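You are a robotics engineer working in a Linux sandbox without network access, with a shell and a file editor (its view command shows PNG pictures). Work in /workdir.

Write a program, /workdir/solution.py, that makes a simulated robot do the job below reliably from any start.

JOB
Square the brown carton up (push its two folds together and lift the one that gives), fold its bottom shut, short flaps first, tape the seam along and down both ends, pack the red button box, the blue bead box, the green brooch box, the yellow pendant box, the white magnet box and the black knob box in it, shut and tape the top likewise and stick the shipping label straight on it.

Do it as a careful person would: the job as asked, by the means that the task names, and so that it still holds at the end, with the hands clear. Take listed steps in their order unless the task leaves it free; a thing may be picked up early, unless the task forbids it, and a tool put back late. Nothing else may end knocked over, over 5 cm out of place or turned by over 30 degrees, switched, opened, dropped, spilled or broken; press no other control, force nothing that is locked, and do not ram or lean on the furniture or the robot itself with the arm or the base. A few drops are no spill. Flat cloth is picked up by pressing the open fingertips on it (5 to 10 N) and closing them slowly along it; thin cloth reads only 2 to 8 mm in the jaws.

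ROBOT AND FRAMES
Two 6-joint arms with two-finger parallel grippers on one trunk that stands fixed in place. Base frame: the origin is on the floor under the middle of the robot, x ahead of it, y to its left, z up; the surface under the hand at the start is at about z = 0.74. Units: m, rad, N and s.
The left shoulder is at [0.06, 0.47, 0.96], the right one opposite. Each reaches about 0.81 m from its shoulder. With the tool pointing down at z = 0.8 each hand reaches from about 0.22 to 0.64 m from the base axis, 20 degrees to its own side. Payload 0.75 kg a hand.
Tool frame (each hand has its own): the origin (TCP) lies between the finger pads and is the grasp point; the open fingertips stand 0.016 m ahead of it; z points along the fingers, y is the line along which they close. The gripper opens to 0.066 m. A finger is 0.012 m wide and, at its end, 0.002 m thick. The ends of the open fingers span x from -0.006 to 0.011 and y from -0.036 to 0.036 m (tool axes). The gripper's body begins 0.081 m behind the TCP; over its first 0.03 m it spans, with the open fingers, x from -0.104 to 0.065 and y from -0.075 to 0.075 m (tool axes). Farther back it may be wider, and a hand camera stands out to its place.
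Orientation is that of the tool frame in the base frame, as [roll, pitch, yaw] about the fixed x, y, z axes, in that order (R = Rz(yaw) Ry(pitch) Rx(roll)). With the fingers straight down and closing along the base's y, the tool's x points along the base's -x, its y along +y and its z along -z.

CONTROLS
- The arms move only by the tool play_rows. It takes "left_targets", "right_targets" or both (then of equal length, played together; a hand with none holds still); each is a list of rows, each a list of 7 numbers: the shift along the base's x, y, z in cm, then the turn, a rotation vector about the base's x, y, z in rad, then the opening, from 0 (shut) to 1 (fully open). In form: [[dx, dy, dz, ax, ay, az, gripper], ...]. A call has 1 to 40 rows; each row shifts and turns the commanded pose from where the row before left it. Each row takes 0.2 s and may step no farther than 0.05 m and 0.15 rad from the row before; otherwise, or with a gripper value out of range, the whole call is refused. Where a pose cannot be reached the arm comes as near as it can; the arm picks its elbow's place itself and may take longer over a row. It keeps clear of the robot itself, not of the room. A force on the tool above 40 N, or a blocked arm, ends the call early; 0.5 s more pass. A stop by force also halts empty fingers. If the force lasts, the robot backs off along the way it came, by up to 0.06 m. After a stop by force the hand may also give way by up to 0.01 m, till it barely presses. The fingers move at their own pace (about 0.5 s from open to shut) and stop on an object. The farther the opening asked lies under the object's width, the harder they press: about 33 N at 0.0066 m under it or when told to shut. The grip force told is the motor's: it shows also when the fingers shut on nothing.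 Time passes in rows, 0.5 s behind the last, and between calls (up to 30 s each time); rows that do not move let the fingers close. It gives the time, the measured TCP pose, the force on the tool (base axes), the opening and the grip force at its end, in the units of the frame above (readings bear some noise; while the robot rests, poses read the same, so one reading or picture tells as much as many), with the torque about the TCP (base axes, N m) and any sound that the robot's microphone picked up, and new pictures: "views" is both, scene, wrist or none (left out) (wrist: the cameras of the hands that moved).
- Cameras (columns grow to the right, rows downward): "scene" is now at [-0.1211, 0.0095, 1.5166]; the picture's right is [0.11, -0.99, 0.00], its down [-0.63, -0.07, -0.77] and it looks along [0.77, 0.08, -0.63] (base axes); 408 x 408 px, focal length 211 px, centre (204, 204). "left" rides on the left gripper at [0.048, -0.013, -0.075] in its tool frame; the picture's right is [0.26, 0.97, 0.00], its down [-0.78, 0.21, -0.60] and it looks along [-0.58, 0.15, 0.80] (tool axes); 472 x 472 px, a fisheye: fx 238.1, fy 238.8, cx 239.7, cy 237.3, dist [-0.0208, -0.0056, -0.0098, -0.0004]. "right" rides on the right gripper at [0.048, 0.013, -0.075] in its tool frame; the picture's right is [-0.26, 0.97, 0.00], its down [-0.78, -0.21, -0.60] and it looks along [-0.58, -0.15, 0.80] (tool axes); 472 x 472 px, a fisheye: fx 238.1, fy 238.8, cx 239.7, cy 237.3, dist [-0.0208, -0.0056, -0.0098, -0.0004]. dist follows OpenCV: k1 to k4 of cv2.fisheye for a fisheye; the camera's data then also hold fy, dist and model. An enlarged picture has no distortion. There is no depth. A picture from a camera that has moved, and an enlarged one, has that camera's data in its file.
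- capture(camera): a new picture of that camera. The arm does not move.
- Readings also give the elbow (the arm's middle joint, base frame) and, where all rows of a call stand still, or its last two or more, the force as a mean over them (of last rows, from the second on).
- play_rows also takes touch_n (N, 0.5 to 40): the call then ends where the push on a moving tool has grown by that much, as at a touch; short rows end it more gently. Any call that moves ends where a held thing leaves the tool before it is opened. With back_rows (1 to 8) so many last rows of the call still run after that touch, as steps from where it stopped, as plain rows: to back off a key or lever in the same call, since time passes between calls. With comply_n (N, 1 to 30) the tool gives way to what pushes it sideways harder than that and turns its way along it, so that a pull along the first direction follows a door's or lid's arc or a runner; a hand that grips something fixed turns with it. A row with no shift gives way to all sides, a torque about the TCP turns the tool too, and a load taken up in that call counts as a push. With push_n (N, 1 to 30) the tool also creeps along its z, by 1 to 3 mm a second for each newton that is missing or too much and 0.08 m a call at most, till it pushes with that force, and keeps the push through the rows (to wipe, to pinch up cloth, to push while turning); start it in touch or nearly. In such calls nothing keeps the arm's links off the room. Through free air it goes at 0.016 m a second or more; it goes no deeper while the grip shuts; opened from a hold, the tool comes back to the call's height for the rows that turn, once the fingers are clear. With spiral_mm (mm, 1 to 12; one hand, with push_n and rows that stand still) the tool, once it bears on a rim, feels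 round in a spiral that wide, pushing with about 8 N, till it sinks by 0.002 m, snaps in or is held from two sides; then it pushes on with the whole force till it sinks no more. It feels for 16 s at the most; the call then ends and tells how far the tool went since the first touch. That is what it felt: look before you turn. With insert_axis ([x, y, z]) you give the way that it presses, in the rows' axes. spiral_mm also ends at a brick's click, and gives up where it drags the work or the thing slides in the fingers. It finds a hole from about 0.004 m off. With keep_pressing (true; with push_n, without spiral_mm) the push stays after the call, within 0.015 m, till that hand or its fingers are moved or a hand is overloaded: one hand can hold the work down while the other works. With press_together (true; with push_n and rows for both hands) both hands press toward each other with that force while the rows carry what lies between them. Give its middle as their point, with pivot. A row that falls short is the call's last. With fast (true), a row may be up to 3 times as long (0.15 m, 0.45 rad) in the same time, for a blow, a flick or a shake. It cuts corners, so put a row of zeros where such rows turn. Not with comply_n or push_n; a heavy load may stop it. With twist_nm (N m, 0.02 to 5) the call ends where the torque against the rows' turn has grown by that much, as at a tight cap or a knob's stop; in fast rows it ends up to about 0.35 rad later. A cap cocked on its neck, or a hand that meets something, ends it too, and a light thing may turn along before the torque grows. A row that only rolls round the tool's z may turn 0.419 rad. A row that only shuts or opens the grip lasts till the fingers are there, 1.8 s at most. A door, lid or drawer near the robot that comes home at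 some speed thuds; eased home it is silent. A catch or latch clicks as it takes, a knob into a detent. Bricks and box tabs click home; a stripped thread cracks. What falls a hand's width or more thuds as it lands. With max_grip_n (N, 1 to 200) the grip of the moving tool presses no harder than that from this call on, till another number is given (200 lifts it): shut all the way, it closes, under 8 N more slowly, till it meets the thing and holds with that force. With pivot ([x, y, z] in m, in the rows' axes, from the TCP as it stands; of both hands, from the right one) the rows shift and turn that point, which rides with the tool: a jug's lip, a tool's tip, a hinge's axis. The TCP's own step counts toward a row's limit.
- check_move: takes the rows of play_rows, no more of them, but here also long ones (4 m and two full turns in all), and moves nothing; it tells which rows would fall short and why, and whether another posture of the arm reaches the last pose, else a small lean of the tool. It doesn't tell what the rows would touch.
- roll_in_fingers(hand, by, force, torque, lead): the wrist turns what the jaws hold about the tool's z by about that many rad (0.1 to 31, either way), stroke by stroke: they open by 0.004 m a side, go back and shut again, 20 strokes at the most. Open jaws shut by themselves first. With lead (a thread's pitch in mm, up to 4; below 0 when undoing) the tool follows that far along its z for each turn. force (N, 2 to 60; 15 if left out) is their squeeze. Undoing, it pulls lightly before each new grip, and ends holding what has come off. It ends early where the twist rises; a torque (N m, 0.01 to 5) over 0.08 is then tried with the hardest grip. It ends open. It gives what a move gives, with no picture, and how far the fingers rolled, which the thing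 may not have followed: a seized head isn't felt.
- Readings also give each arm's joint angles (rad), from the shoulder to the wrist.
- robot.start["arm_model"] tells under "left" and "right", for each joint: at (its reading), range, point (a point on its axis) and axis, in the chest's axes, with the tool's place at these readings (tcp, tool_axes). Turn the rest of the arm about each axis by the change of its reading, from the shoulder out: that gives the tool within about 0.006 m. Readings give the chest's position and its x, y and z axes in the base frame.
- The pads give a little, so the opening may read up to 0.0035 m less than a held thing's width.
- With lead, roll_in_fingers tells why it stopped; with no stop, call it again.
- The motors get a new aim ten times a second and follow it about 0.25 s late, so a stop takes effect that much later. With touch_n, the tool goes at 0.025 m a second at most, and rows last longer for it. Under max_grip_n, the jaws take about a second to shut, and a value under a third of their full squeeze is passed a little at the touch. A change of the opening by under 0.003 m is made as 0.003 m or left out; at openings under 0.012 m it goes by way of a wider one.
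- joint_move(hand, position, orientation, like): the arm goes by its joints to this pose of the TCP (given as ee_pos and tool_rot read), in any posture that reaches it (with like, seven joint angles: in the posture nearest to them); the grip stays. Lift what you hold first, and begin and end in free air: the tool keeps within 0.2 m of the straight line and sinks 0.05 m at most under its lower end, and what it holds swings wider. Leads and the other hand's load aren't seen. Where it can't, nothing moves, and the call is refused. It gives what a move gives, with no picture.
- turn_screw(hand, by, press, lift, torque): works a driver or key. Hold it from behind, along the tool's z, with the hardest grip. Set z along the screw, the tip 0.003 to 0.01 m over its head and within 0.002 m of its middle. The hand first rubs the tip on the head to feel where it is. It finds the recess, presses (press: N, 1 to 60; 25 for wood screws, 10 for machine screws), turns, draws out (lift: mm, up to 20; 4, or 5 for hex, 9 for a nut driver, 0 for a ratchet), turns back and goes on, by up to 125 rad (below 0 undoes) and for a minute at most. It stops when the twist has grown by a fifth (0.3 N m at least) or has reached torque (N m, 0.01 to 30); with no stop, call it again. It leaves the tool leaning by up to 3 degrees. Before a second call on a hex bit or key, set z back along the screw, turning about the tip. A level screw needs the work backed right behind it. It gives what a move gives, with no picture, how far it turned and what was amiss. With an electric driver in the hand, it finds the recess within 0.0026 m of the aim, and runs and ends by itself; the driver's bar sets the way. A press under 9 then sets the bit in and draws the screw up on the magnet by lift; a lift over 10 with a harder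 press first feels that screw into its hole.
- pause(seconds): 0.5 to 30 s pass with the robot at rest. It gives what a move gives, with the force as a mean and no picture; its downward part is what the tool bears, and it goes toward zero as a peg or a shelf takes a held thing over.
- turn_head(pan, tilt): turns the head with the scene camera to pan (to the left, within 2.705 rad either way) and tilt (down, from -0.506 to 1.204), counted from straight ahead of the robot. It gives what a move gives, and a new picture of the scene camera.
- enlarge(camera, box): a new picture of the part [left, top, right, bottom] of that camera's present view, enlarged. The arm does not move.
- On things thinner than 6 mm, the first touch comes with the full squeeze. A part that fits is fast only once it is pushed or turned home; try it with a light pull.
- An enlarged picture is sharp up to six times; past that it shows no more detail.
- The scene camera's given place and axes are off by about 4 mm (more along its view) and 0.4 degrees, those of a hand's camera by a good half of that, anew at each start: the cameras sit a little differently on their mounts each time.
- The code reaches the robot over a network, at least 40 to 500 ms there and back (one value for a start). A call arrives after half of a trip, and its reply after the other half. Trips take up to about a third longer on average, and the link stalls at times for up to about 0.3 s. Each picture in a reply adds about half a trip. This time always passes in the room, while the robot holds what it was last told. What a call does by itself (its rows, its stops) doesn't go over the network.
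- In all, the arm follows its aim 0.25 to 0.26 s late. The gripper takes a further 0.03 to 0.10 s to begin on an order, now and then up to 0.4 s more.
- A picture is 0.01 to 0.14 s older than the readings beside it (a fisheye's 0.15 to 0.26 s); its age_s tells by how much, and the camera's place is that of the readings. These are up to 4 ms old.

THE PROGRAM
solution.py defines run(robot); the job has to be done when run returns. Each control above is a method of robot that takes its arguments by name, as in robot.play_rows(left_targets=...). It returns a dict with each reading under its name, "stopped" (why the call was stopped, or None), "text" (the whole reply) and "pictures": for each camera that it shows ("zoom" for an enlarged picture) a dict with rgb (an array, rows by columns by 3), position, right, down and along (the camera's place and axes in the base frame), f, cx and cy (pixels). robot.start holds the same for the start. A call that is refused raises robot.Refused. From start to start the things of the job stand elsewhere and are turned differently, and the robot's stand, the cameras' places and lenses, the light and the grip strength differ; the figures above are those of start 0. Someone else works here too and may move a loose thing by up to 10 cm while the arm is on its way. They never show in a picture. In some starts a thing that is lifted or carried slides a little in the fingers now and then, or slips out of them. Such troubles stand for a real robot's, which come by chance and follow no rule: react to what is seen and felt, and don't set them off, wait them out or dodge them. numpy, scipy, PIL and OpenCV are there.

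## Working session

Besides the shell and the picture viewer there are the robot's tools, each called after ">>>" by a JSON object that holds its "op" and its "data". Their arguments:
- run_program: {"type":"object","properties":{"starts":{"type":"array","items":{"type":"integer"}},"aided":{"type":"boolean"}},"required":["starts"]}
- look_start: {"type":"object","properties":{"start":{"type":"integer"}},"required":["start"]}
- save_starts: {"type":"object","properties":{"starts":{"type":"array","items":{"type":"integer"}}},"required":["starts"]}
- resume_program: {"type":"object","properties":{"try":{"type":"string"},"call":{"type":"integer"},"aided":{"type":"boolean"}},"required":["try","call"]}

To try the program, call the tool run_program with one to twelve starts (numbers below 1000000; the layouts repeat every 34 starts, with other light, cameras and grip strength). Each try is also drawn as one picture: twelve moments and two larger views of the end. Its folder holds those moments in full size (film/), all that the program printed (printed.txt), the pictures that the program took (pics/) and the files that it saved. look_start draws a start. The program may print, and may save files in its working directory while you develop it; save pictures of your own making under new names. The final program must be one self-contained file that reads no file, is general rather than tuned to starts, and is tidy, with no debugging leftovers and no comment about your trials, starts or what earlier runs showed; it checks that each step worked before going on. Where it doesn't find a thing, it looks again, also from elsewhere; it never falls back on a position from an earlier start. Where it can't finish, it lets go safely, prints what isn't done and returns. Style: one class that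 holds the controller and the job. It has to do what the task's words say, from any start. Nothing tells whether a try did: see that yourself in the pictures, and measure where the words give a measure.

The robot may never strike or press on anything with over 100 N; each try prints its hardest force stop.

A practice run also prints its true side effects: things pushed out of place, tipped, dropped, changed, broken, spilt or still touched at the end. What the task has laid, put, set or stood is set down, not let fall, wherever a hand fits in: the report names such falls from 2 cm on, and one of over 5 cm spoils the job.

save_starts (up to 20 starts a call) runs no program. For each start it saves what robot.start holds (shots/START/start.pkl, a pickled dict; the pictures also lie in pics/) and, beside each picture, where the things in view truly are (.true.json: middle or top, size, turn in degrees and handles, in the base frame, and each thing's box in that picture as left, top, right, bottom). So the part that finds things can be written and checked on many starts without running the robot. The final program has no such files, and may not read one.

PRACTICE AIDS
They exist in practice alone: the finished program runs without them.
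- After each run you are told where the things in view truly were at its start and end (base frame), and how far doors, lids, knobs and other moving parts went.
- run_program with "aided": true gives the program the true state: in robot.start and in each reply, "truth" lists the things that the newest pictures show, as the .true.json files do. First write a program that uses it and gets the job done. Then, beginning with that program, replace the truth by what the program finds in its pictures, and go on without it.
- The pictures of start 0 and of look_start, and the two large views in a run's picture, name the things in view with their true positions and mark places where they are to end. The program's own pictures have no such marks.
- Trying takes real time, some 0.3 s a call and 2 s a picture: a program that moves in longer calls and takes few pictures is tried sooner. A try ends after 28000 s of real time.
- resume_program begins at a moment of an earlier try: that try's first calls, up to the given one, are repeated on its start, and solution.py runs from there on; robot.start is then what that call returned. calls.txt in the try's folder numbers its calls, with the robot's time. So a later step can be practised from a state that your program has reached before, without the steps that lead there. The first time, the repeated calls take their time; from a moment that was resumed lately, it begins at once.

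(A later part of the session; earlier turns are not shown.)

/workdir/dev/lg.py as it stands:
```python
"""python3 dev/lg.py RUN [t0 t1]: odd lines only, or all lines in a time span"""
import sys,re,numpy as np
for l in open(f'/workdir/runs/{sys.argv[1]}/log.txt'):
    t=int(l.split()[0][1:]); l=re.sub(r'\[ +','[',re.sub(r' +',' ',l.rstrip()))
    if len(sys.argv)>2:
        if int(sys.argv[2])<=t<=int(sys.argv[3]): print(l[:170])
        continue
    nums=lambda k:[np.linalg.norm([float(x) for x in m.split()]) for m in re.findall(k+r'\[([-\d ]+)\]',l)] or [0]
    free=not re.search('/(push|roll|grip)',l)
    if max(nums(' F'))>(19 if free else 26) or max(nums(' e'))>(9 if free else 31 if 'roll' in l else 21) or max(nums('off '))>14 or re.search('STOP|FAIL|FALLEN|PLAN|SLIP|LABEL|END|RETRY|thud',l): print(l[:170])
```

>>> {"op": "run_program", "data": {"starts": [20,54,56,24], "aided": true}}

```text
start 20: the program ran to its end; ended at 1227 s after 575 calls; force stops 0; side effects: none; picture: runs/100_start20/film.png
truly, at the start (base frame, m): red button box middle [0.438, 0.283, 0.769], turned -81.0 degrees; brown carton inside top [0.421, -0.019, 0.818], turned -92.0 degrees; blue bead box middle [0.449, 0.189, 0.769], turned -88.0 degrees; green brooch box middle [0.528, 0.292, 0.769], turned -83.0 degrees; yellow pendant box middle [0.538, 0.199, 0.769], turned -81.0 degrees; white magnet box middle [0.617, 0.302, 0.769], turned -88.0 degrees; black knob box middle [0.628, 0.209, 0.769], turned -83.0 degrees; shipping label middle [0.566, -0.523, 0.827], turned -92.0 degrees; brown carton back bottom flap middle [0.372, -0.168, 0.751], turned to 0.0 degrees (shut 90.0, open 0.0); brown carton front bottom flap middle [0.377, -0.018, 0.742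], turned to 0.0 degrees (shut 90.0, open 0.0); brown carton left bottom flap middle [0.382, 0.012, 0.748], turned to 0.0 degrees (shut 90.0, open 0.0); brown carton back wall middle [0.459, -0.17, 0.751], turned to 178.0 degrees (shut 90.0, open 0.0); brown carton left wall middle [0.464, 0.009, 0.748], turned to 2.0 degrees (shut 90.0, open 0.0); brown carton back top flap middle [0.545, -0.173, 0.751], turned to 0.0 degrees (shut 90.0, open 0.0); brown carton front top flap middle [0.55, -0.023, 0.742], turned to 0.0 degrees (shut 90.0, open 0.0); brown carton left top flap middle [0.547, 0.007, 0.748], turned to 0.0 degrees (shut 90.0, open 0.0)
truly, at the end (base frame, m): brown carton middle [0.459, 0.054, 0.79], turned -29.0 degrees; black knob box middle [0.403, -0.048, 0.76], turned 151.0 degrees; shipping label middle [0.408, -0.033, 0.84], turned -119.0 degrees; brown carton back top flap middle [0.406, -0.048, 0.838], turned to 90.3 degrees (shut 90.0, open 0.0); brown carton back wall middle [0.387, -0.082, 0.79], turned to 91.6 degrees (shut 90.0, open 0.0); brown carton right top flap middle [0.483, -0.048, 0.834], turned to 90.0 degrees (shut 90.0, open 0.0); order board middle [0.532, 0.248, 0.746], turned -85.0 degrees; brown carton left top flap middle [0.364, 0.021, 0.834], turned to 90.0 degrees (shut 90.0, open 0.0); brown carton right wall middle [0.516, -0.066, 0.79], turned to 88.4 degrees (shut 90.0, open 0.0); brown carton front top flap middle [0.44, 0.021, 0.838], turned to 90.3 degrees (shut 90.0, open 0.0); brown carton left wall middle [0.33, 0.039, 0.79], turned to 88.4 degrees (shut 90.0, open 0.0); red tape gun middle [0.585, -0.373, 0.781], turned -2.0 degrees; brown carton front bottom flap middle [0.44, 0.021, 0.742], turned to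 90.0 degrees (shut 90.0, open 0.0); tape board middle [0.573, -0.451, 0.746], turned -92.0 degrees; label feeder middle [0.592, -0.524, 0.789], turned -92.0 degrees
truly, parts that move: brown carton back bottom flap turns from 90 (shut) to 0 (open) degrees: 0 at the start, -2 to 90.3 on the way, 90 at the end; brown carton front bottom flap turns from 90 (shut) to 0 (open) degrees: 0 at the start, -1.1 to 90.3 on the way, 90 at the end; brown carton left bottom flap turns from 90 (shut) to 0 (open) degrees: 0 at the start, 0 to 108.7 on the way, 89.7 at the end; brown carton back wall turns from 90 (shut) to 0 (open) degrees: 178 at the start, 45 to 178 on the way, 91.6 at the end; brown carton left wall turns from 90 (shut) to 0 (open) degrees: 2 at the start, 2 to 135 on the way, 88.4 at the end; brown carton back top flap turns from 90 (shut) to 0 (open) degrees: 0 at the start, -68.4 to 90.3 on the way, 90.3 at the end; brown carton front top flap turns from 90 (shut) to 0 (open) degrees: 0 at the start, -67 to 90.3 on the way, 90.3 at the end; brown carton left top flap turns from 90 (shut) to 0 (open) degrees: 0 at the start, -1.5 to 106.5 on the way, 90 at the end
t1226 END upr [423 -14] phi151 th92 f[90 90 90 90] tilt[1 1 1] age0 real 1609

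start 54: the program ran to its end; ended at 1726 s after 780 calls; force stops 0; side effects: none; picture: runs/100_start54/film.png
truly, at the start (base frame, m): red button box middle [0.438, 0.283, 0.769], turned -81.0 degrees; brown carton inside top [0.421, -0.019, 0.818], turned -92.0 degrees; blue bead box middle [0.448, 0.189, 0.769], turned -88.0 degrees; green brooch box middle [0.528, 0.293, 0.769], turned -83.0 degrees; yellow pendant box middle [0.538, 0.199, 0.769], turned -81.0 degrees; white magnet box middle [0.617, 0.302, 0.769], turned -88.0 degrees; black knob box middle [0.627, 0.209, 0.769], turned -83.0 degrees; shipping label middle [0.566, -0.523, 0.827], turned -92.0 degrees; brown carton front bottom flap middle [0.377, -0.018, 0.742], turned to 0.0 degrees (shut 90.0, open 0.0); brown carton left bottom flap middle [0.382, 0.012, 0.748], turned to 0.0 degrees (shut 90.0, open 0.0); brown carton back bottom flap middle [0.372, -0.168, 0.751], turned to 0.0 degrees (shut 90.0, open 0.0); brown carton left wall middle [0.464, 0.01, 0.748], turned to 2.0 degrees (shut 90.0, open 0.0); brown carton back wall middle [0.459, -0.17, 0.751], turned to 178.0 degrees (shut 90.0, open 0.0); order board middle [0.533, 0.246, 0.746], turned -84.0 degrees; brown carton left top flap middle [0.547, 0.007, 0.748], turned to 0.0 degrees (shut 90.0, open 0.0); brown carton front top flap middle [0.55, -0.023, 0.742], turned to 0.0 degrees (shut 90.0, open 0.0)
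truly, at the end (base frame, m): brown carton middle [0.462, 0.049, 0.79], turned -30.0 degrees; black knob box middle [0.407, -0.052, 0.76], turned 150.0 degrees; shipping label middle [0.413, -0.039, 0.84], turned -119.0 degrees; brown carton back top flap middle [0.408, -0.053, 0.838], turned to 90.2 degrees (shut 90.0, open 0.0); brown carton back wall middle [0.389, -0.086, 0.79], turned to 91.4 degrees (shut 90.0, open 0.0); brown carton right top flap middle [0.485, -0.053, 0.834], turned to 89.9 degrees (shut 90.0, open 0.0); order board middle [0.533, 0.247, 0.746], turned -84.0 degrees; brown carton right wall middle [0.518, -0.071, 0.79], turned to 88.6 degrees (shut 90.0, open 0.0); brown carton left top flap middle [0.366, 0.016, 0.834], turned to 89.9 degrees (shut 90.0, open 0.0); brown carton front top flap middle [0.443, 0.016, 0.838], turned to 90.3 degrees (shut 90.0, open 0.0); brown carton left wall middle [0.332, 0.034, 0.79], turned to 88.6 degrees (shut 90.0, open 0.0); red tape gun middle [0.567, -0.391, 0.781], turned 1.0 degrees; tape board middle [0.574, -0.451, 0.746], turned -92.0 degrees; brown carton front bottom flap middle [0.443, 0.016, 0.742], turned to 90.0 degrees (shut 90.0, open 0.0); label feeder middle [0.592, -0.524, 0.789], turned -92.0 degrees
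truly, parts that move: brown carton front bottom flap turns from 90 (shut) to 0 (open) degrees: 0 at the start, -1.1 to 90.3 on the way, 90 at the end; brown carton left bottom flap turns from 90 (shut) to 0 (open) degrees: 0 at the start, 0 to 108.2 on the way, 89.7 at the end; brown carton back bottom flap turns from 90 (shut) to 0 (open) degrees: 0 at the start, -1.9 to 90.3 on the way, 90 at the end; brown carton left wall turns from 90 (shut) to 0 (open) degrees: 2 at the start, 2 to 135 on the way, 88.6 at the end; brown carton back wall turns from 90 (shut) to 0 (open) degrees: 178 at the start, 45 to 178 on the way, 91.4 at the end; brown carton left top flap turns from 90 (shut) to 0 (open) degrees: 0 at the start, -0.9 to 108.2 on the way, 89.9 at the end; brown carton front top flap turns from 90 (shut) to 0 (open) degrees: 0 at the start, -67.1 to 90.3 on the way, 90.3 at the end; brown carton back top flap turns from 90 (shut) to 0 (open) degrees: 0 at the start, -69.2 to 90.3 on the way, 90.2 at the end
t254 RETRY the far flap does not stay over the short flaps ['shut_end:1470', 'fold_flaps:1413']
t713 RETRY the blue bead box is not in the hand ['pack_box:1872', 'fetch_box:1841']
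t1040 STOP fetch_gun:1508/travel stopped in row 8 (right hand): the held thing left the tool; the commanded pose is now the measured one
t1040 RETRY stopped in row 8 (right hand): the held thing left the tool; the commanded pose is now the ['lay_tape:1650', 'fetch_gun:1508']
t1308 RETRY the tape does not cover the seam and both ends ['lay_tape:1692']
t1470 RETRY the tape does not cover the seam and both ends ['lay_tape:1692']
t1725 END upr [425 -18] phi150 th91 f[90 90 90 90] tilt[1 1 1] age0 real 2397

start 56: the program ran to its end; ended at 903 s after 472 calls; force stops 0; side effects: none; picture: runs/100_start56/film.png
truly, at the start (base frame, m): brown carton middle [0.479, 0.158, 0.742], turned -94.0 degrees; red button box middle [0.429, 0.441, 0.769], turned -83.0 degrees; brown carton inside top [0.437, 0.161, 0.818], turned -94.0 degrees; blue bead box middle [0.435, 0.347, 0.769], turned -90.0 degrees; green brooch box middle [0.519, 0.447, 0.769], turned -85.0 degrees; yellow pendant box middle [0.525, 0.353, 0.769], turned -83.0 degrees; white magnet box middle [0.608, 0.454, 0.769], turned -90.0 degrees; black knob box middle [0.615, 0.36, 0.769], turned -85.0 degrees; shipping label middle [0.547, -0.372, 0.827], turned -90.0 degrees; brown carton back bottom flap middle [0.382, 0.014, 0.751], turned to 0.0 degrees (shut 90.0, open 0.0); brown carton front bottom flap middle [0.393, 0.164, 0.742], turned to 0.0 degrees (shut 90.0, open 0.0); brown carton left bottom flap middle [0.399, 0.193, 0.748], turned to 0.0 degrees (shut 90.0, open 0.0); brown carton back wall middle [0.468, 0.008, 0.751], turned to 178.0 degrees (shut 90.0, open 0.0); order board middle [0.522, 0.4, 0.746], turned -86.0 degrees; brown carton left wall middle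 [0.481, 0.188, 0.748], turned to 2.0 degrees (shut 90.0, open 0.0); brown carton back top flap middle [0.555, 0.002, 0.751], turned to 0.0 degrees (shut 90.0, open 0.0)
truly, at the end (base frame, m): brown carton middle [0.449, 0.05, 0.79], turned -29.0 degrees; black knob box middle [0.395, -0.05, 0.76], turned -119.0 degrees; shipping label middle [0.402, -0.04, 0.84], turned -118.0 degrees; brown carton back top flap middle [0.397, -0.053, 0.838], turned to 90.3 degrees (shut 90.0, open 0.0); brown carton back wall middle [0.378, -0.087, 0.79], turned to 91.5 degrees (shut 90.0, open 0.0); brown carton right top flap middle [0.473, -0.053, 0.834], turned to 90.0 degrees (shut 90.0, open 0.0); red tape gun middle [0.555, -0.225, 0.781], turned -1.0 degrees; brown carton right wall middle [0.507, -0.07, 0.79], turned to 88.5 degrees (shut 90.0, open 0.0); brown carton left top flap middle [0.354, 0.015, 0.834], turned to 90.0 degrees (shut 90.0, open 0.0); order board middle [0.522, 0.4, 0.746], turned -86.0 degrees; brown carton front top flap middle [0.431, 0.016, 0.838], turned to 90.3 degrees (shut 90.0, open 0.0); label feeder middle [0.573, -0.372, 0.789], turned -90.0 degrees; tape board middle [0.552, -0.3, 0.746], turned -90.0 degrees; brown carton left wall middle [0.32, 0.033, 0.79], turned to 88.5 degrees (shut 90.0, open 0.0); brown carton front bottom flap middle [0.431, 0.016, 0.742], turned to 90.0 degrees (shut 90.0, open 0.0)
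truly, parts that move: brown carton back bottom flap turns from 90 (shut) to 0 (open) degrees: 0 at the start, -1.6 to 90.3 on the way, 90 at the end; brown carton front bottom flap turns from 90 (shut) to 0 (open) degrees: 0 at the start, -1.7 to 90.3 on the way, 90 at the end; brown carton left bottom flap turns from 90 (shut) to 0 (open) degrees: 0 at the start, 0 to 106.1 on the way, 89.7 at the end; brown carton back wall turns from 90 (shut) to 0 (open) degrees: 178 at the start, 45 to 178 on the way, 91.5 at the end; brown carton left wall turns from 90 (shut) to 0 (open) degrees: 2 at the start, 2 to 135 on the way, 88.5 at the end; brown carton back top flap turns from 90 (shut) to 0 (open) degrees: 0 at the start, -66.5 to 90.3 on the way, 90.3 at the end; brown carton left top flap turns from 90 (shut) to 0 (open) degrees: 0 at the start, -0.8 to 107 on the way, 90 at the end; brown carton front top flap turns from 90 (shut) to 0 (open) degrees: 0 at the start, -72.3 to 90.3 on the way, 90.3 at the end
t902 END upr [414 -19] phi151 th92 f[90 90 90 90] tilt[1 1 1] age0 real 1202

start 24: the program ran to its end; ended at 979 s after 495 calls; force stops 0; side effects: none; picture: runs/100_start24/film.png
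truly, at the start (base frame, m): brown carton middle [0.409, -0.007, 0.742], turned -82.0 degrees; red button box middle [0.344, 0.283, 0.769], turned -88.0 degrees; brown carton inside top [0.368, -0.013, 0.818], turned -82.0 degrees; blue bead box middle [0.343, 0.189, 0.769], turned -95.0 degrees; green brooch box middle [0.434, 0.281, 0.769], turned -90.0 degrees; yellow pendant box middle [0.433, 0.187, 0.769], turned -88.0 degrees; white magnet box middle [0.524, 0.279, 0.769], turned -95.0 degrees; black knob box middle [0.523, 0.185, 0.769], turned -90.0 degrees; shipping label middle [0.446, -0.517, 0.827], turned -91.0 degrees; order board middle [0.433, 0.234, 0.746], turned -91.0 degrees; brown carton front bottom flap middle [0.324, -0.02, 0.742], turned to 0.0 degrees (shut 90.0, open 0.0); brown carton left bottom flap middle [0.323, 0.011, 0.748], turned to 0.0 degrees (shut 90.0, open 0.0); brown carton back bottom flap middle [0.345, -0.168, 0.751], turned to 0.0 degrees (shut 90.0, open 0.0); brown carton left wall middle [0.405, 0.022, 0.748], turned to 2.0 degrees (shut 90.0, open 0.0); brown carton back wall middle [0.431, -0.156, 0.751], turned to 178.0 degrees (shut 90.0, open 0.0); brown carton left top flap middle [0.486, 0.034, 0.748], turned to 0.0 degrees (shut 90.0, open 0.0)
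truly, at the end (base frame, m): brown carton middle [0.453, 0.052, 0.79], turned -28.0 degrees; black knob box middle [0.4, -0.051, 0.76], turned -117.0 degrees; shipping label middle [0.406, -0.039, 0.84], turned -119.0 degrees; brown carton back top flap middle [0.403, -0.053, 0.838], turned to 90.3 degrees (shut 90.0, open 0.0); brown carton back wall middle [0.386, -0.086, 0.79], turned to 91.7 degrees (shut 90.0, open 0.0); order board middle [0.433, 0.234, 0.746], turned -91.0 degrees; red tape gun middle [0.464, -0.369, 0.781], turned -1.0 degrees; brown carton right top flap middle [0.48, -0.05, 0.834], turned to 89.9 degrees (shut 90.0, open 0.0); brown carton right wall middle [0.514, -0.067, 0.79], turned to 88.3 degrees (shut 90.0, open 0.0); brown carton left top flap middle [0.359, 0.015, 0.834], turned to 89.9 degrees (shut 90.0, open 0.0); brown carton front top flap middle [0.436, 0.018, 0.838], turned to 90.3 degrees (shut 90.0, open 0.0); tape board middle [0.453, -0.445, 0.746], turned -91.0 degrees; brown carton left wall middle [0.325, 0.032, 0.79], turned to 88.3 degrees (shut 90.0, open 0.0); label feeder middle [0.472, -0.517, 0.789], turned -91.0 degrees; carton leaflet middle [0.696, -0.068, 0.873], turned -92.0 degrees; orange t-shirt middle [0.659, 0.471, 0.775], its own corners (two of the hem, then the upper outer ends) [[0.579, 0.476, 0.742], [0.656, 0.495, 0.741], [0.676, 0.371, 0.741], [0.599, 0.543, 0.743]], the middle of its top edge [0.752, 0.419, 0.742], 18% lying open
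truly, parts that move: brown carton front bottom flap turns from 90 (shut) to 0 (open) degrees: 0 at the start, -0.2 to 90.3 on the way, 90 at the end; brown carton left bottom flap turns from 90 (shut) to 0 (open) degrees: 0 at the start, 0 to 107.4 on the way, 89.7 at the end; brown carton back bottom flap turns from 90 (shut) to 0 (open) degrees: 0 at the start, -1.7 to 90.3 on the way, 90 at the end; brown carton left wall turns from 90 (shut) to 0 (open) degrees: 2 at the start, 2 to 135 on the way, 88.3 at the end; brown carton back wall turns from 90 (shut) to 0 (open) degrees: 178 at the start, 45 to 178 on the way, 91.7 at the end; brown carton left top flap turns from 90 (shut) to 0 (open) degrees: 0 at the start, 0 to 108.2 on the way, 89.9 at the end; brown carton back top flap turns from 90 (shut) to 0 (open) degrees: 0 at the start, -79.6 to 90.3 on the way, 90.3 at the end; brown carton front top flap turns from 90 (shut) to 0 (open) degrees: 0 at the start, -68.5 to 90.3 on the way, 90.3 at the end
t587 AGAIN yellow pendant box 1
t978 END upr [419 -17] phi152 th92 f[90 90 90 90] tilt[1 1 1] age0 real 1354
```

```bash
cd /workdir/dev && for s in 20 54; do grep "==" ../runs/100_start$s/log.txt | awk '{printf "%s:%s ",$1,$3}'; echo; done; grep -h "LOOK" ../runs/100_start20/log.txt | grep find_carton | sed 's/LOOK//; s/\/find_carton//; s/  */ /g; s/ q0.*err/ err/; s/ tf.*tilt/ tilt/' | cut -c1-110
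```

```text
t0:0 t73:1 t73:2 t376:3 t405:4 t405:5 t520:6 t630:7 t642:8 t677:9 t696:10 t712:11 t740:12 t774:13 t802:14 t833:15 t864:16 t900:17 t900:18 t1013:19 t1124:20 t1140:21 t1160:22 t1193:23 
t0:0 t71:1 t71:2 t168:3 t195:4 t195:5 t427:6 t578:7 t590:8 t624:9 t642:10 t671:11 t700:12 t788:13 t816:14 t848:15 t879:16 t913:17 t913:18 t1024:19 t1627:20 t1642:21 t1661:22 t1692:23 
t136 slide_flat:1198 lyi [492 -83] phi90 th2 f[0 0 0 0] err[-2 2] 1 0 lyi tilt[1 1 1]
t150 crack_open:1235 lyi [490 -89] phi90 th2 f[0 0 0 0] err[-4 2] 0 0 lyi tilt[1 1 1]
t157 square_up:1280 lyi [490 -88] phi90 th2 f[0 0 0 0] err[-4 3] 0 0 lyi tilt[1 0 1]
t174 crack_open:1235 lyi [491 -92] phi90 th3 f[0 0 0 0] err[-2 2] 0 1 lyi tilt[1 0 1]
t181 square_up:1280 lyi [491 -92] phi90 th3 f[0 0 0 0] err[-2 2] 0 1 lyi tilt[1 1 1]
t198 crack_open:1235 lyi [491 -98] phi90 th3 f[0 0 0 0] err[-2 3] 0 1 lyi tilt[1 1 1]
t205 square_up:1280 lyi [490 -98] phi90 th4 f[0 0 0 0] err[-3 3] 0 2 lyi tilt[1 1 1]
t217 slide_flat:1198 lyi [491 -84] phi89 th2 f[0 0 0 0] err[-4 2] 0 0 lyi tilt[2 1 1]
t232 crack_open:1235 lyi [491 -91] phi89 th2 f[0 0 0 0] err[-4 2] 0 0 lyi tilt[2 0 1]
t239 square_up:1280 lyi [491 -90] phi89 th4 f[0 0 0 0] err[-4 3] 0 2 lyi tilt[2 0 1]
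t256 crack_open:1235 lyi [523 -67] phi97 th2 f[0 0 0 0] err[23 15] 9 0 lyi tilt[ 1 4 55]
t277 square_up:1280 lyi [491 -82] phi89 th2 f[0 0 0 0] err[-5 2] -0 0 lyi tilt[1 0 1]
t294 crack_open:1235 lyi [505 -63] phi92 th16 f[0 0 0 0] err[8 8] 4 2 lyi tilt[ 2 3 28]
t316 square_up:1280 lyi [494 -74] phi89 th2 f[0 0 0 0] err[-1 2] 0 0 lyi tilt[2 0 1]
t332 crack_open:1235 lyi [491 -78] phi89 th2 f[0 0 0 0] err[-4 2] 0 0 lyi tilt[1 0 1]
t338 square_up:1280 lyi [491 -78] phi89 th2 f[0 0 0 0] err[-4 2] 0 0 lyi tilt[1 0 1]
t355 crack_open:1235 lyi [492 -63] phi89 th28 f[0 0 0 0] err[-4 3] 0 -0 lyi tilt[1 0 0]
t376 square_up:1280 lyi [448 -73] phi91 th84 f[0 0 0 0] err[-5 2] 0 -0 lyi tilt[1 0 0]
t405 stand_up:1312 inv [417 -10] phi91 th84 f[0 0 0 0] err[0 2] 1 -0 inv tilt[1 1 2]
t418 crease_left_flap:1352 inv [416 -13] phi88 th89 f[-4 60 -1 -1] err[-2 3] -1 2 inv tilt[1 0 3]
t464 fold_flaps:1411 inv [405 -14] phi86 th89 f[18 84 46 88] err[-3 2] 1 -2 inv tilt[2 1 4]
t481 shift_carton:1457 inv [412 -15] phi110 th89 f[18 84 46 88] err[0 3] 2 -2 inv tilt[0 1 1]
t498 shift_carton:1457 inv [415 -6] phi152 th89 f[18 84 46 88] err[-2 4] 0 0 inv tilt[1 1 1]
t520 shut_end:1482 inv [415 -6] phi153 th89 f[48 85 52 87] err[-3 4] 0 0 inv tilt[1 1 1]
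t599 lay_tape:1678 inv [415 -6] phi152 th89 f[90 90 90 90] err[-3 3] 0 0 inv tilt[1 1 0]
t630 lay_tape:1690 inv [417 -11] phi154 th89 f[90 90 90 90] err[-3 3] 1 0 inv tilt[1 1 0]
t659 shift_carton:1457 inv [419 -4] phi92 th89 f[90 90 90 90] err[0 2] -0 0 inv tilt[1 1 0]
t677 roll_over:1720 lyi [383 -6] phi90 th89 f[90 90 90 90] err[-2 2] 0 0 lyi tilt[1 1 1]
t696 roll_over:1720 upr [382 14] phi90 th92 f[0 0 0 0] err[-1 3] 0 0 upr tilt[0 1 1]
t712 spread_flaps:1748 upr [379 11] phi89 th92 f[-34 -2 -36 1] err[-2 2] -0 0 upr tilt[0 1 1]
t916 straighten_flaps:1895 upr [383 10] phi89 th92 f[-12 -2 1 0] err[0 3] 0 0 upr tilt[1 1 1]
t930 crease_left_flap:1352 upr [379 10] phi90 th90 f[-11 56 -2 0] err[-3 2] 1 -1 upr tilt[1 1 1]
t976 fold_flaps:1411 upr [382 8] phi86 th90 f[16 87 48 89] err[-4 2] 1 -1 upr tilt[1 1 1]
t993 shift_carton:1457 upr [416 -6] phi151 th90 f[16 87 48 89] err[-3 2] 1 -1 upr tilt[0 1 1]
t1013 shut_end:1482 upr [417 -5] phi150 th90 f[47 87 53 89] err[-3 3] 0 -1 upr tilt[0 1 1]
t1094 lay_tape:1678 upr [418 -6] phi150 th90 f[90 90 90 90] err[-1 2] 0 -1 upr tilt[0 1 1]
t1124 lay_tape:1690 upr [418 -7] phi151 th90 f[90 90 90 90] err[-3 3] 1 -1 upr tilt[1 1 1]
t1200 label_on_top:1949 upr [417 -7] phi151 th90 f[90 90 90 90] err[-4 3] 1 -1 upr tilt[0 1 1]
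t1226 label_on_top:1949 upr [421 -11] phi151 th90 f[90 90 90 90] err[-2 3] 0 -1 upr tilt[1 1 1]
```

```bash
cd /workdir/dev && python3 lg.py 100_start54 1180 1620 | grep -v "hold_top\|let_go_of_top\|free_hands\|step_aside\|return_gun\|grip_gun" | sed 's/\/find_carton//' | cut -c1-170
```

```text
t1181 fetch_gun:1505/approach r[485 -372 830] e[-1 -1 -1] F[1 0 3] w45.8
t1182 LOOK tape gun [561 -358 781] -3 q0.32 off [0 1 0] err [0 6 0]
t1194 fetch_gun:1508/travel r[480 -320 1120] e[0 1 0] F[2 1 -9] w21.8 roller[-173 -226 101] q5 0.94
t1196 HELD 22.0 [34 -17 22] beta 50.6
t1202 settle_gun:1579/travel r[401 -30 1191] e[1 0 1] F[-6 -8 -8] w21.8 roller[33 19 174] q5 0.74
t1206 settle_gun:1580/travel l[481 53 1091] e[1 1 1] F[-10 5 -3] w0.0
t1209 settle_gun:1581/push l[438 -9 1097] e[5 5 7] F[-7 8 -3] w0.0
t1211 settle_gun:1582/move l[480 54 1090] e[1 2 0] F[-10 4 -3] w0.0
t1214 settle_gun:1583/travel r[479 -317 1118] e[-1 3 -2] F[8 0 -3] w21.8 roller[-177 -169 110] q5 0.93
t1215 HELD 21.9 [36 -17 15] beta 35.2
t1221 lay_tape:1652/approach_carton r[570 -165 1046] e[1 -2 2] F[-10 -3 -6] w21.8 roller[-153 -72 31] q5 0.88
t1221 LOOK lay_tape:1652/approach_carton upr [417 -8] phi151 th90 f[48 86 53 88] q0.26 off [0 0] err[-2 4] 1 -2 upr tf[48 88 52 88] tilt[1 0 1]
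t1223 HELD 22.0 [35 -17 15] beta 35.3
t1237 lay_tape:1659/move r[570 -84 958] e[-2 0 -2] F[2 0 -1] w21.8 roller[-132 -2 -62] q5 0.58
t1239 lay_tape:1660/move r[569 -81 971] e[0 1 1] F[1 1 -9] w21.8 roller[-128 1 -48] q5 0.61
t1240 press_on_wall:1623/roll r[556 -79 970] e[7 -8 1] F[15 3 -5] w23.3 roller[-104 -4 -46] q5 0.62 heard: rip
t1241 press_on_wall:1623/roll r[560 -80 972] e[10 -9 3] F[-6 -7 -4] w24.0 roller[-97 -2 -41] q5 0.68 heard: snap, rip, snap, rip
t1242 press_on_wall:1623/roll r[561 -81 972] e[11 -9 3] F[-5 -5 -5] w24.5 roller[-93 -1 -39] q5 0.70
t1244 lay_tape:1663/roll r[559 -82 982] e[10 -10 0] F[5 -2 -9] w24.7 roller[-91 -4 -28] q5 0.72 heard: rip
t1246 lay_tape:1665/roll r[554 -73 1036] e[2 0 0] F[2 0 -8] w21.8 roller[-93 1 22] q5 0.75 heard: rip
t1248 lay_tape:1666/move r[558 -77 1035] e[0 -1 3] F[-9 -4 -5] w21.8 roller[-97 1 21] q5 0.76
t1252 lay_tape:1668/roll r[491 -45 1009] e[2 -1 17] F[9 4 3] w24.0 roller[-9 1 0] q5 0.58 heard: rip, rip, rip
t1267 lay_tape:1673/roll r[401 6 1019] e[3 -1 20] F[8 4 4] w24.0 roller[74 3 3] q5 0.31 heard: rip, rip, rip
t1272 lay_tape:1674/move r[211 117 982] e[0 1 1] F[1 -10 -3] w21.8 roller[104 1 20] q5 1.01
t1276 HELD 22.0 [38 -17 19] beta 40.1
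t1276 LOOK lay_tape:1678 upr [418 -8] phi151 th90 f[90 90 90 90] q0.22 off [1 0] err[-1 4] 1 -2 upr tf[90 90 90 90] tilt[1 1 1]
t1288 lay_tape:1680/arrive r[188 130 939] e[-1 0 -2] F[0 1 0] w21.8 roller[128 0 -25] q5 1.10
t1289 lay_tape:1680/arrive r[188 130 940] e[0 0 -1] F[1 -4 -7] w21.8 roller[129 -1 -26] q5 1.11
t1291 press_on_wall:1623/roll r[200 122 941] e[-10 4 3] F[-4 3 -1] w24.7 roller[101 2 -8] q5 1.14
t1292 press_on_wall:1623/roll r[199 122 941] e[-10 4 3] F[-3 -7 -3] w25.0 roller[98 2 -3] q5 1.16
t1293 press_on_wall:1623/roll r[201 123 944] e[-9 4 6] F[-2 -6 -2] w25.4 roller[95 5 4] q5 1.17
t1294 lay_tape:1682/roll r[201 123 937] e[-8 5 7] F[-2 -2 -1] w26.2 roller[91 5 3] q5 1.19
t1296 lay_tape:1684/roll r[201 124 920] e[-8 5 6] F[-3 -4 -1] w26.2 roller[91 5 -12] q5 1.19
t1303 lay_tape:1685/move r[340 -123 1126] e[3 -1 1] F[-5 -4 -8] w22.3 roller[48 -151 102] q5 0.73 heard: snap
t1308 lay_tape:1689/travel r[479 -320 1118] e[-1 0 -2] F[0 1 -1] w22.1 roller[-172 -203 97] q5 0.94
t1308 LOOK lay_tape:1690 upr [418 -8] phi151 th90 f[90 90 90 90] q0.22 off [0 0] err[-3 6] 0 -2 upr tf[90 90 90 90] tilt[1 1 1]
t1308 TAPE False
t1308 RETRY the tape does not cover the seam and both ends ['lay_tape:1692']
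t1324 LOOK attempt:2012/seek_carton upr [418 -8] phi151 th90 f[23 84 64 82] q0.25 off [-1 0] err[-4 6] 0 -2 upr tf[90 90 90 82] tilt[1 1 1]
t1342 fetch_gun:1505/approach r[508 -386 832] e[0 -2 1] F[-7 -2 1] w45.8
t1343 LOOK tape gun [590 -372 781] -2 q0.32 off [7 -2 0] err [0 6 0]
t1355 fetch_gun:1508/travel r[481 -320 1121] e[1 2 1] F[0 0 -9] w21.8 roller[-174 -227 101] q5 0.94
t1356 HELD 21.9 [34 -17 21] beta 49.1
t1362 settle_gun:1579/travel r[400 -32 1187] e[0 -2 -3] F[-5 -6 -9] w21.8 roller[33 13 170] q5 0.71
t1364 settle_gun:1580/travel l[476 53 1087] e[-3 1 -3] F[-10 6 -3] w0.0
t1368 settle_gun:1581/push l[439 -11 1093] e[6 3 3] F[-5 7 -4] w0.0
t1369 settle_gun:1582/move l[481 53 1091] e[1 1 1] F[-10 6 -2] w0.0
t1372 settle_gun:1583/travel r[480 -320 1121] e[0 2 1] F[9 1 -4] w21.8 roller[-178 -178 110] q5 0.94
t1373 HELD 21.6 [36 -17 14] beta 37.6
t1379 lay_tape:1652/approach_carton r[572 -162 1044] e[1 -1 0] F[-10 -3 -6] w21.8 roller[-152 -70 30] q5 0.91
t1379 LOOK lay_tape:1652/approach_carton upr [418 -8] phi151 th90 f[23 84 64 82] q0.24 off [0 0] err[-3 6] 1 -2 upr tf[90 90 90 90] tilt[1 1 1]
t1381 HELD 22.1 [36 -17 15] beta 37.1
t1395 lay_tape:1659/move r[571 -82 957] e[-2 0 -3] F[2 0 0] w21.8 roller[-133 -3 -63] q5 0.60
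t1397 lay_tape:1660/move r[572 -79 972] e[1 2 2] F[0 2 -8] w21.8 roller[-128 2 -47] q5 0.63
t1398 press_on_wall:1623/roll r[558 -78 971] e[7 -9 2] F[15 4 -6] w23.3 roller[-105 -4 -45] q5 0.65 heard: rip
t1400 press_on_wall:1623/roll r[560 -79 973] e[9 -10 3] F[-6 -7 -4] w24.0 roller[-98 -2 -41] q5 0.70 heard: snap, rip, snap, rip
t1400 press_on_wall:1623/roll r[562 -81 972] e[12 -12 3] F[-4 -6 -4] w24.0 roller[-98 -3 -40] q5 0.72
t1402 lay_tape:1663/roll r[562 -82 983] e[12 -13 1] F[6 0 -10] w24.0 roller[-98 -4 -29] q5 0.74 heard: rip
t1405 lay_tape:1665/roll r[555 -71 1038] e[2 -1 1] F[0 0 -9] w21.8 roller[-93 1 23] q5 0.79 heard: rip
t1406 lay_tape:1666/move r[559 -75 1035] e[0 -1 3] F[-10 -4 -6] w21.8 roller[-97 1 20] q5 0.79
t1411 lay_tape:1668/roll r[492 -42 1008] e[1 0 16] F[8 4 2] w24.2 roller[-7 1 0] q5 0.61 heard: rip, rip, rip
t1426 lay_tape:1673/roll r[403 7 1019] e[2 0 20] F[8 5 4] w24.2 roller[73 3 2] q5 0.36 heard: rip, rip, rip
t1431 lay_tape:1674/move r[212 119 981] e[1 1 -1] F[1 -10 -3] w21.8 roller[104 1 18] q5 1.03 heard: rip
t1434 HELD 21.7 [56 -17 14] beta 27.4
t1434 LOOK lay_tape:1678 upr [421 -10] phi151 th90 f[90 90 90 90] q0.24 off [4 -3] err[0 4] 1 -2 upr tf[90 90 90 90] tilt[1 1 1]
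t1448 lay_tape:1680/arrive r[182 135 948] e[-1 -2 0] F[0 2 -1] w21.8 roller[127 -3 -23] q5 0.95
t1450 lay_tape:1680/arrive r[184 138 950] e[1 1 1] F[1 -10 -1] w21.8 roller[128 2 -23] q5 0.95
t1451 press_on_wall:1623/roll r[195 128 943] e[-9 2 -3] F[-4 10 -6] w23.5 roller[99 0 -10] q5 0.98
t1452 press_on_wall:1623/roll r[195 128 944] e[-9 3 -2] F[-3 -8 -2] w24.2 roller[94 1 -2] q5 1.00
t1454 press_on_wall:1623/roll r[194 129 945] e[-10 3 -1] F[-3 -7 -1] w24.5 roller[92 2 5] q5 1.03
t1455 lay_tape:1682/roll r[192 130 939] e[-12 5 1] F[-4 -5 -1] w24.5 roller[92 4 3] q5 1.04
t1456 lay_tape:1684/roll r[191 130 923] e[-13 5 1] F[-4 -6 0] w24.5 roller[92 3 -12] q5 1.05
t1465 lay_tape:1685/move r[343 -121 1138] e[1 0 -1] F[-6 -3 -7] w22.1 roller[51 -150 100] q5 0.48 heard: snap
t1470 lay_tape:1689/travel r[479 -324 1120] e[-1 -1 0] F[-7 0 -6] w21.8 roller[-166 -248 80] q5 0.95
t1470 LOOK lay_tape:1690 upr [420 -9] phi151 th90 f[90 90 90 90] q0.22 off [-1 1] err[-2 5] 1 -2 upr tf[90 90 90 90] tilt[1 1 1]
t1470 TAPE False
t1470 RETRY the tape does not cover the seam and both ends ['lay_tape:1692']
t1486 LOOK attempt:2012/seek_carton upr [418 -8] phi151 th90 f[22 84 64 83] q0.25 off [-2 1] err[-4 6] 1 -2 upr tf[90 90 90 83] tilt[1 1 1]
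t1500 fetch_gun:1505/approach r[515 -386 840] e[0 0 9] F[1 -1 2] w45.8
t1501 LOOK tape gun [580 -374 781] 1 q0.33 off [-11 -2 0] err [0 6 0]
t1515 fetch_gun:1508/travel r[479 -323 1121] e[-1 2 1] F[1 0 -8] w21.8 roller[-166 -266 101] q5 0.95
t1517 HELD 21.4 [38 -17 24] beta 49.2
t1523 settle_gun:1579/travel r[401 -31 1189] e[1 -1 -1] F[-6 -6 -8] w21.8 roller[33 16 167] q5 0.71
t1526 settle_gun:1580/travel l[479 53 1087] e[-1 1 -3] F[-10 6 -4] w0.0
t1528 settle_gun:1581/push l[440 -9 1090] e[6 5 0] F[-3 7 -2] w0.0
t1530 settle_gun:1582/move l[480 54 1089] e[1 2 -1] F[-10 5 -3] w0.0
t1533 settle_gun:1583/travel r[480 -324 1122] e[0 0 2] F[8 1 -2] w21.8 roller[-180 -179 107] q5 0.95
t1534 HELD 22.7 [40 -17 16] beta 35.9
t1540 lay_tape:1652/approach_carton r[568 -163 1047] e[-4 -2 -2] F[-10 -3 -6] w21.8 roller[-148 -72 27] q5 0.88
t1540 LOOK lay_tape:1652/approach_carton upr [419 -9] phi151 th90 f[22 84 64 83] q0.24 off [1 -1] err[-4 5] 0 -2 upr tf[90 90 90 90] tilt[1 1 1]
t1542 HELD 21.9 [40 -17 16] beta 36.4
t1556 lay_tape:1659/move r[576 -83 964] e[2 1 0] F[1 0 0] w21.8 roller[-136 0 -60] q5 0.60
t1558 lay_tape:1660/move r[572 -81 975] e[0 1 1] F[0 0 -9] w21.8 roller[-127 0 -48] q5 0.63
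t1559 press_on_wall:1623/roll r[560 -81 974] e[8 -9 1] F[13 4 -5] w23.0 roller[-108 -3 -46] q5 0.64 heard: rip
t1560 press_on_wall:1623/roll r[562 -82 975] e[9 -11 2] F[-6 -6 -3] w24.0 roller[-100 -2 -43] q5 0.67
t1561 press_on_wall:1623/roll r[563 -82 974] e[11 -11 1] F[-6 -8 -5] w24.0 roller[-98 -2 -42] q5 0.70
t1563 lay_tape:1663/roll r[564 -83 986] e[11 -11 0] F[5 -2 -10] w24.0 roller[-98 -3 -30] q5 0.72 heard: rip
t1566 lay_tape:1665/roll r[555 -71 1042] e[1 1 2] F[0 1 -8] w21.8 roller[-90 2 24] q5 0.78 heard: rip
t1567 lay_tape:1666/move r[560 -75 1038] e[0 1 2] F[-9 -4 -6] w21.8 roller[-96 1 20] q5 0.79
t1572 lay_tape:1668/roll r[496 -44 1011] e[3 0 15] F[8 4 0] w24.2 roller[-10 2 -2] q5 0.60 heard: rip, rip, rip, rip
t1587 lay_tape:1673/roll r[406 4 1021] e[3 -3 18] F[6 5 4] w24.2 roller[71 2 1] q5 0.34 heard: rip, rip, rip
t1591 lay_tape:1674/move r[212 120 984] e[0 0 1] F[0 -11 -3] w21.8 roller[104 1 20] q5 1.03
t1595 HELD 22.1 [44 -17 39] beta 39.9
t1595 LOOK lay_tape:1678 upr [422 -10] phi151 th90 f[90 90 90 90] q0.22 off [3 -1] err[-1 4] 1 -2 upr tf[90 90 90 90] tilt[0 1 1]
t1608 lay_tape:1680/arrive r[174 124 950] e[0 0 -1] F[0 0 -1] w21.8 roller[127 -1 -23] q5 1.13
t1610 press_on_wall:1623/roll r[187 115 944] e[-8 2 -3] F[-4 4 -2] w23.3 roller[98 1 -10] q5 1.15
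t1611 press_on_wall:1623/roll r[185 115 947] e[-10 3 0] F[-2 -8 -3] w23.8 roller[94 2 2] q5 1.19
t1612 press_on_wall:1623/roll r[183 116 947] e[-12 4 0] F[-4 -7 -2] w23.8 roller[94 3 6] q5 1.20 heard: rip
t1613 lay_tape:1682/roll r[183 117 942] e[-12 4 3] F[-5 6 -1] w24.0 roller[93 5 3] q5 1.20
t1614 lay_tape:1684/roll r[182 115 924] e[-13 3 1] F[-6 3 -1] w24.0 roller[93 3 -15] q5 1.21 heard: rip
```

```bash
cd /workdir && ls && cat mk.sh && wc -l src/*.py && awk 'length>120' src/*.py | wc -l && ls runs | tail -8
```

```text
__pycache__
dev
lv.sh
mk.sh
pics
runs
shots
solution.py
src
start0
stats0.py
v.png
#!/bin/bash
# ./mk.sh "LAST=3; RESUME='066_start4'; FIRST=2"   -> dev build ; ./mk.sh final -> real program
cd /workdir
if [ "$1" = final ]; then cat src/*.py > solution.py; else cat src/*.py dev/wrap.py > solution.py; echo "$1" >> solution.py; shift; for f in "$@"; do cat $f >> solution.py; done; fi
python3 -m py_compile solution.py
   321 src/a_base.py
   155 src/b_calib.py
   315 src/c_vision.py
   256 src/d_ctl.py
   136 src/e_look.py
   860 src/f_job.py
     4 src/z_tail.py
  2047 total
0
098_start28
098_start29
098_start30
098_start31
100_start20
100_start24
100_start54
100_start56
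```

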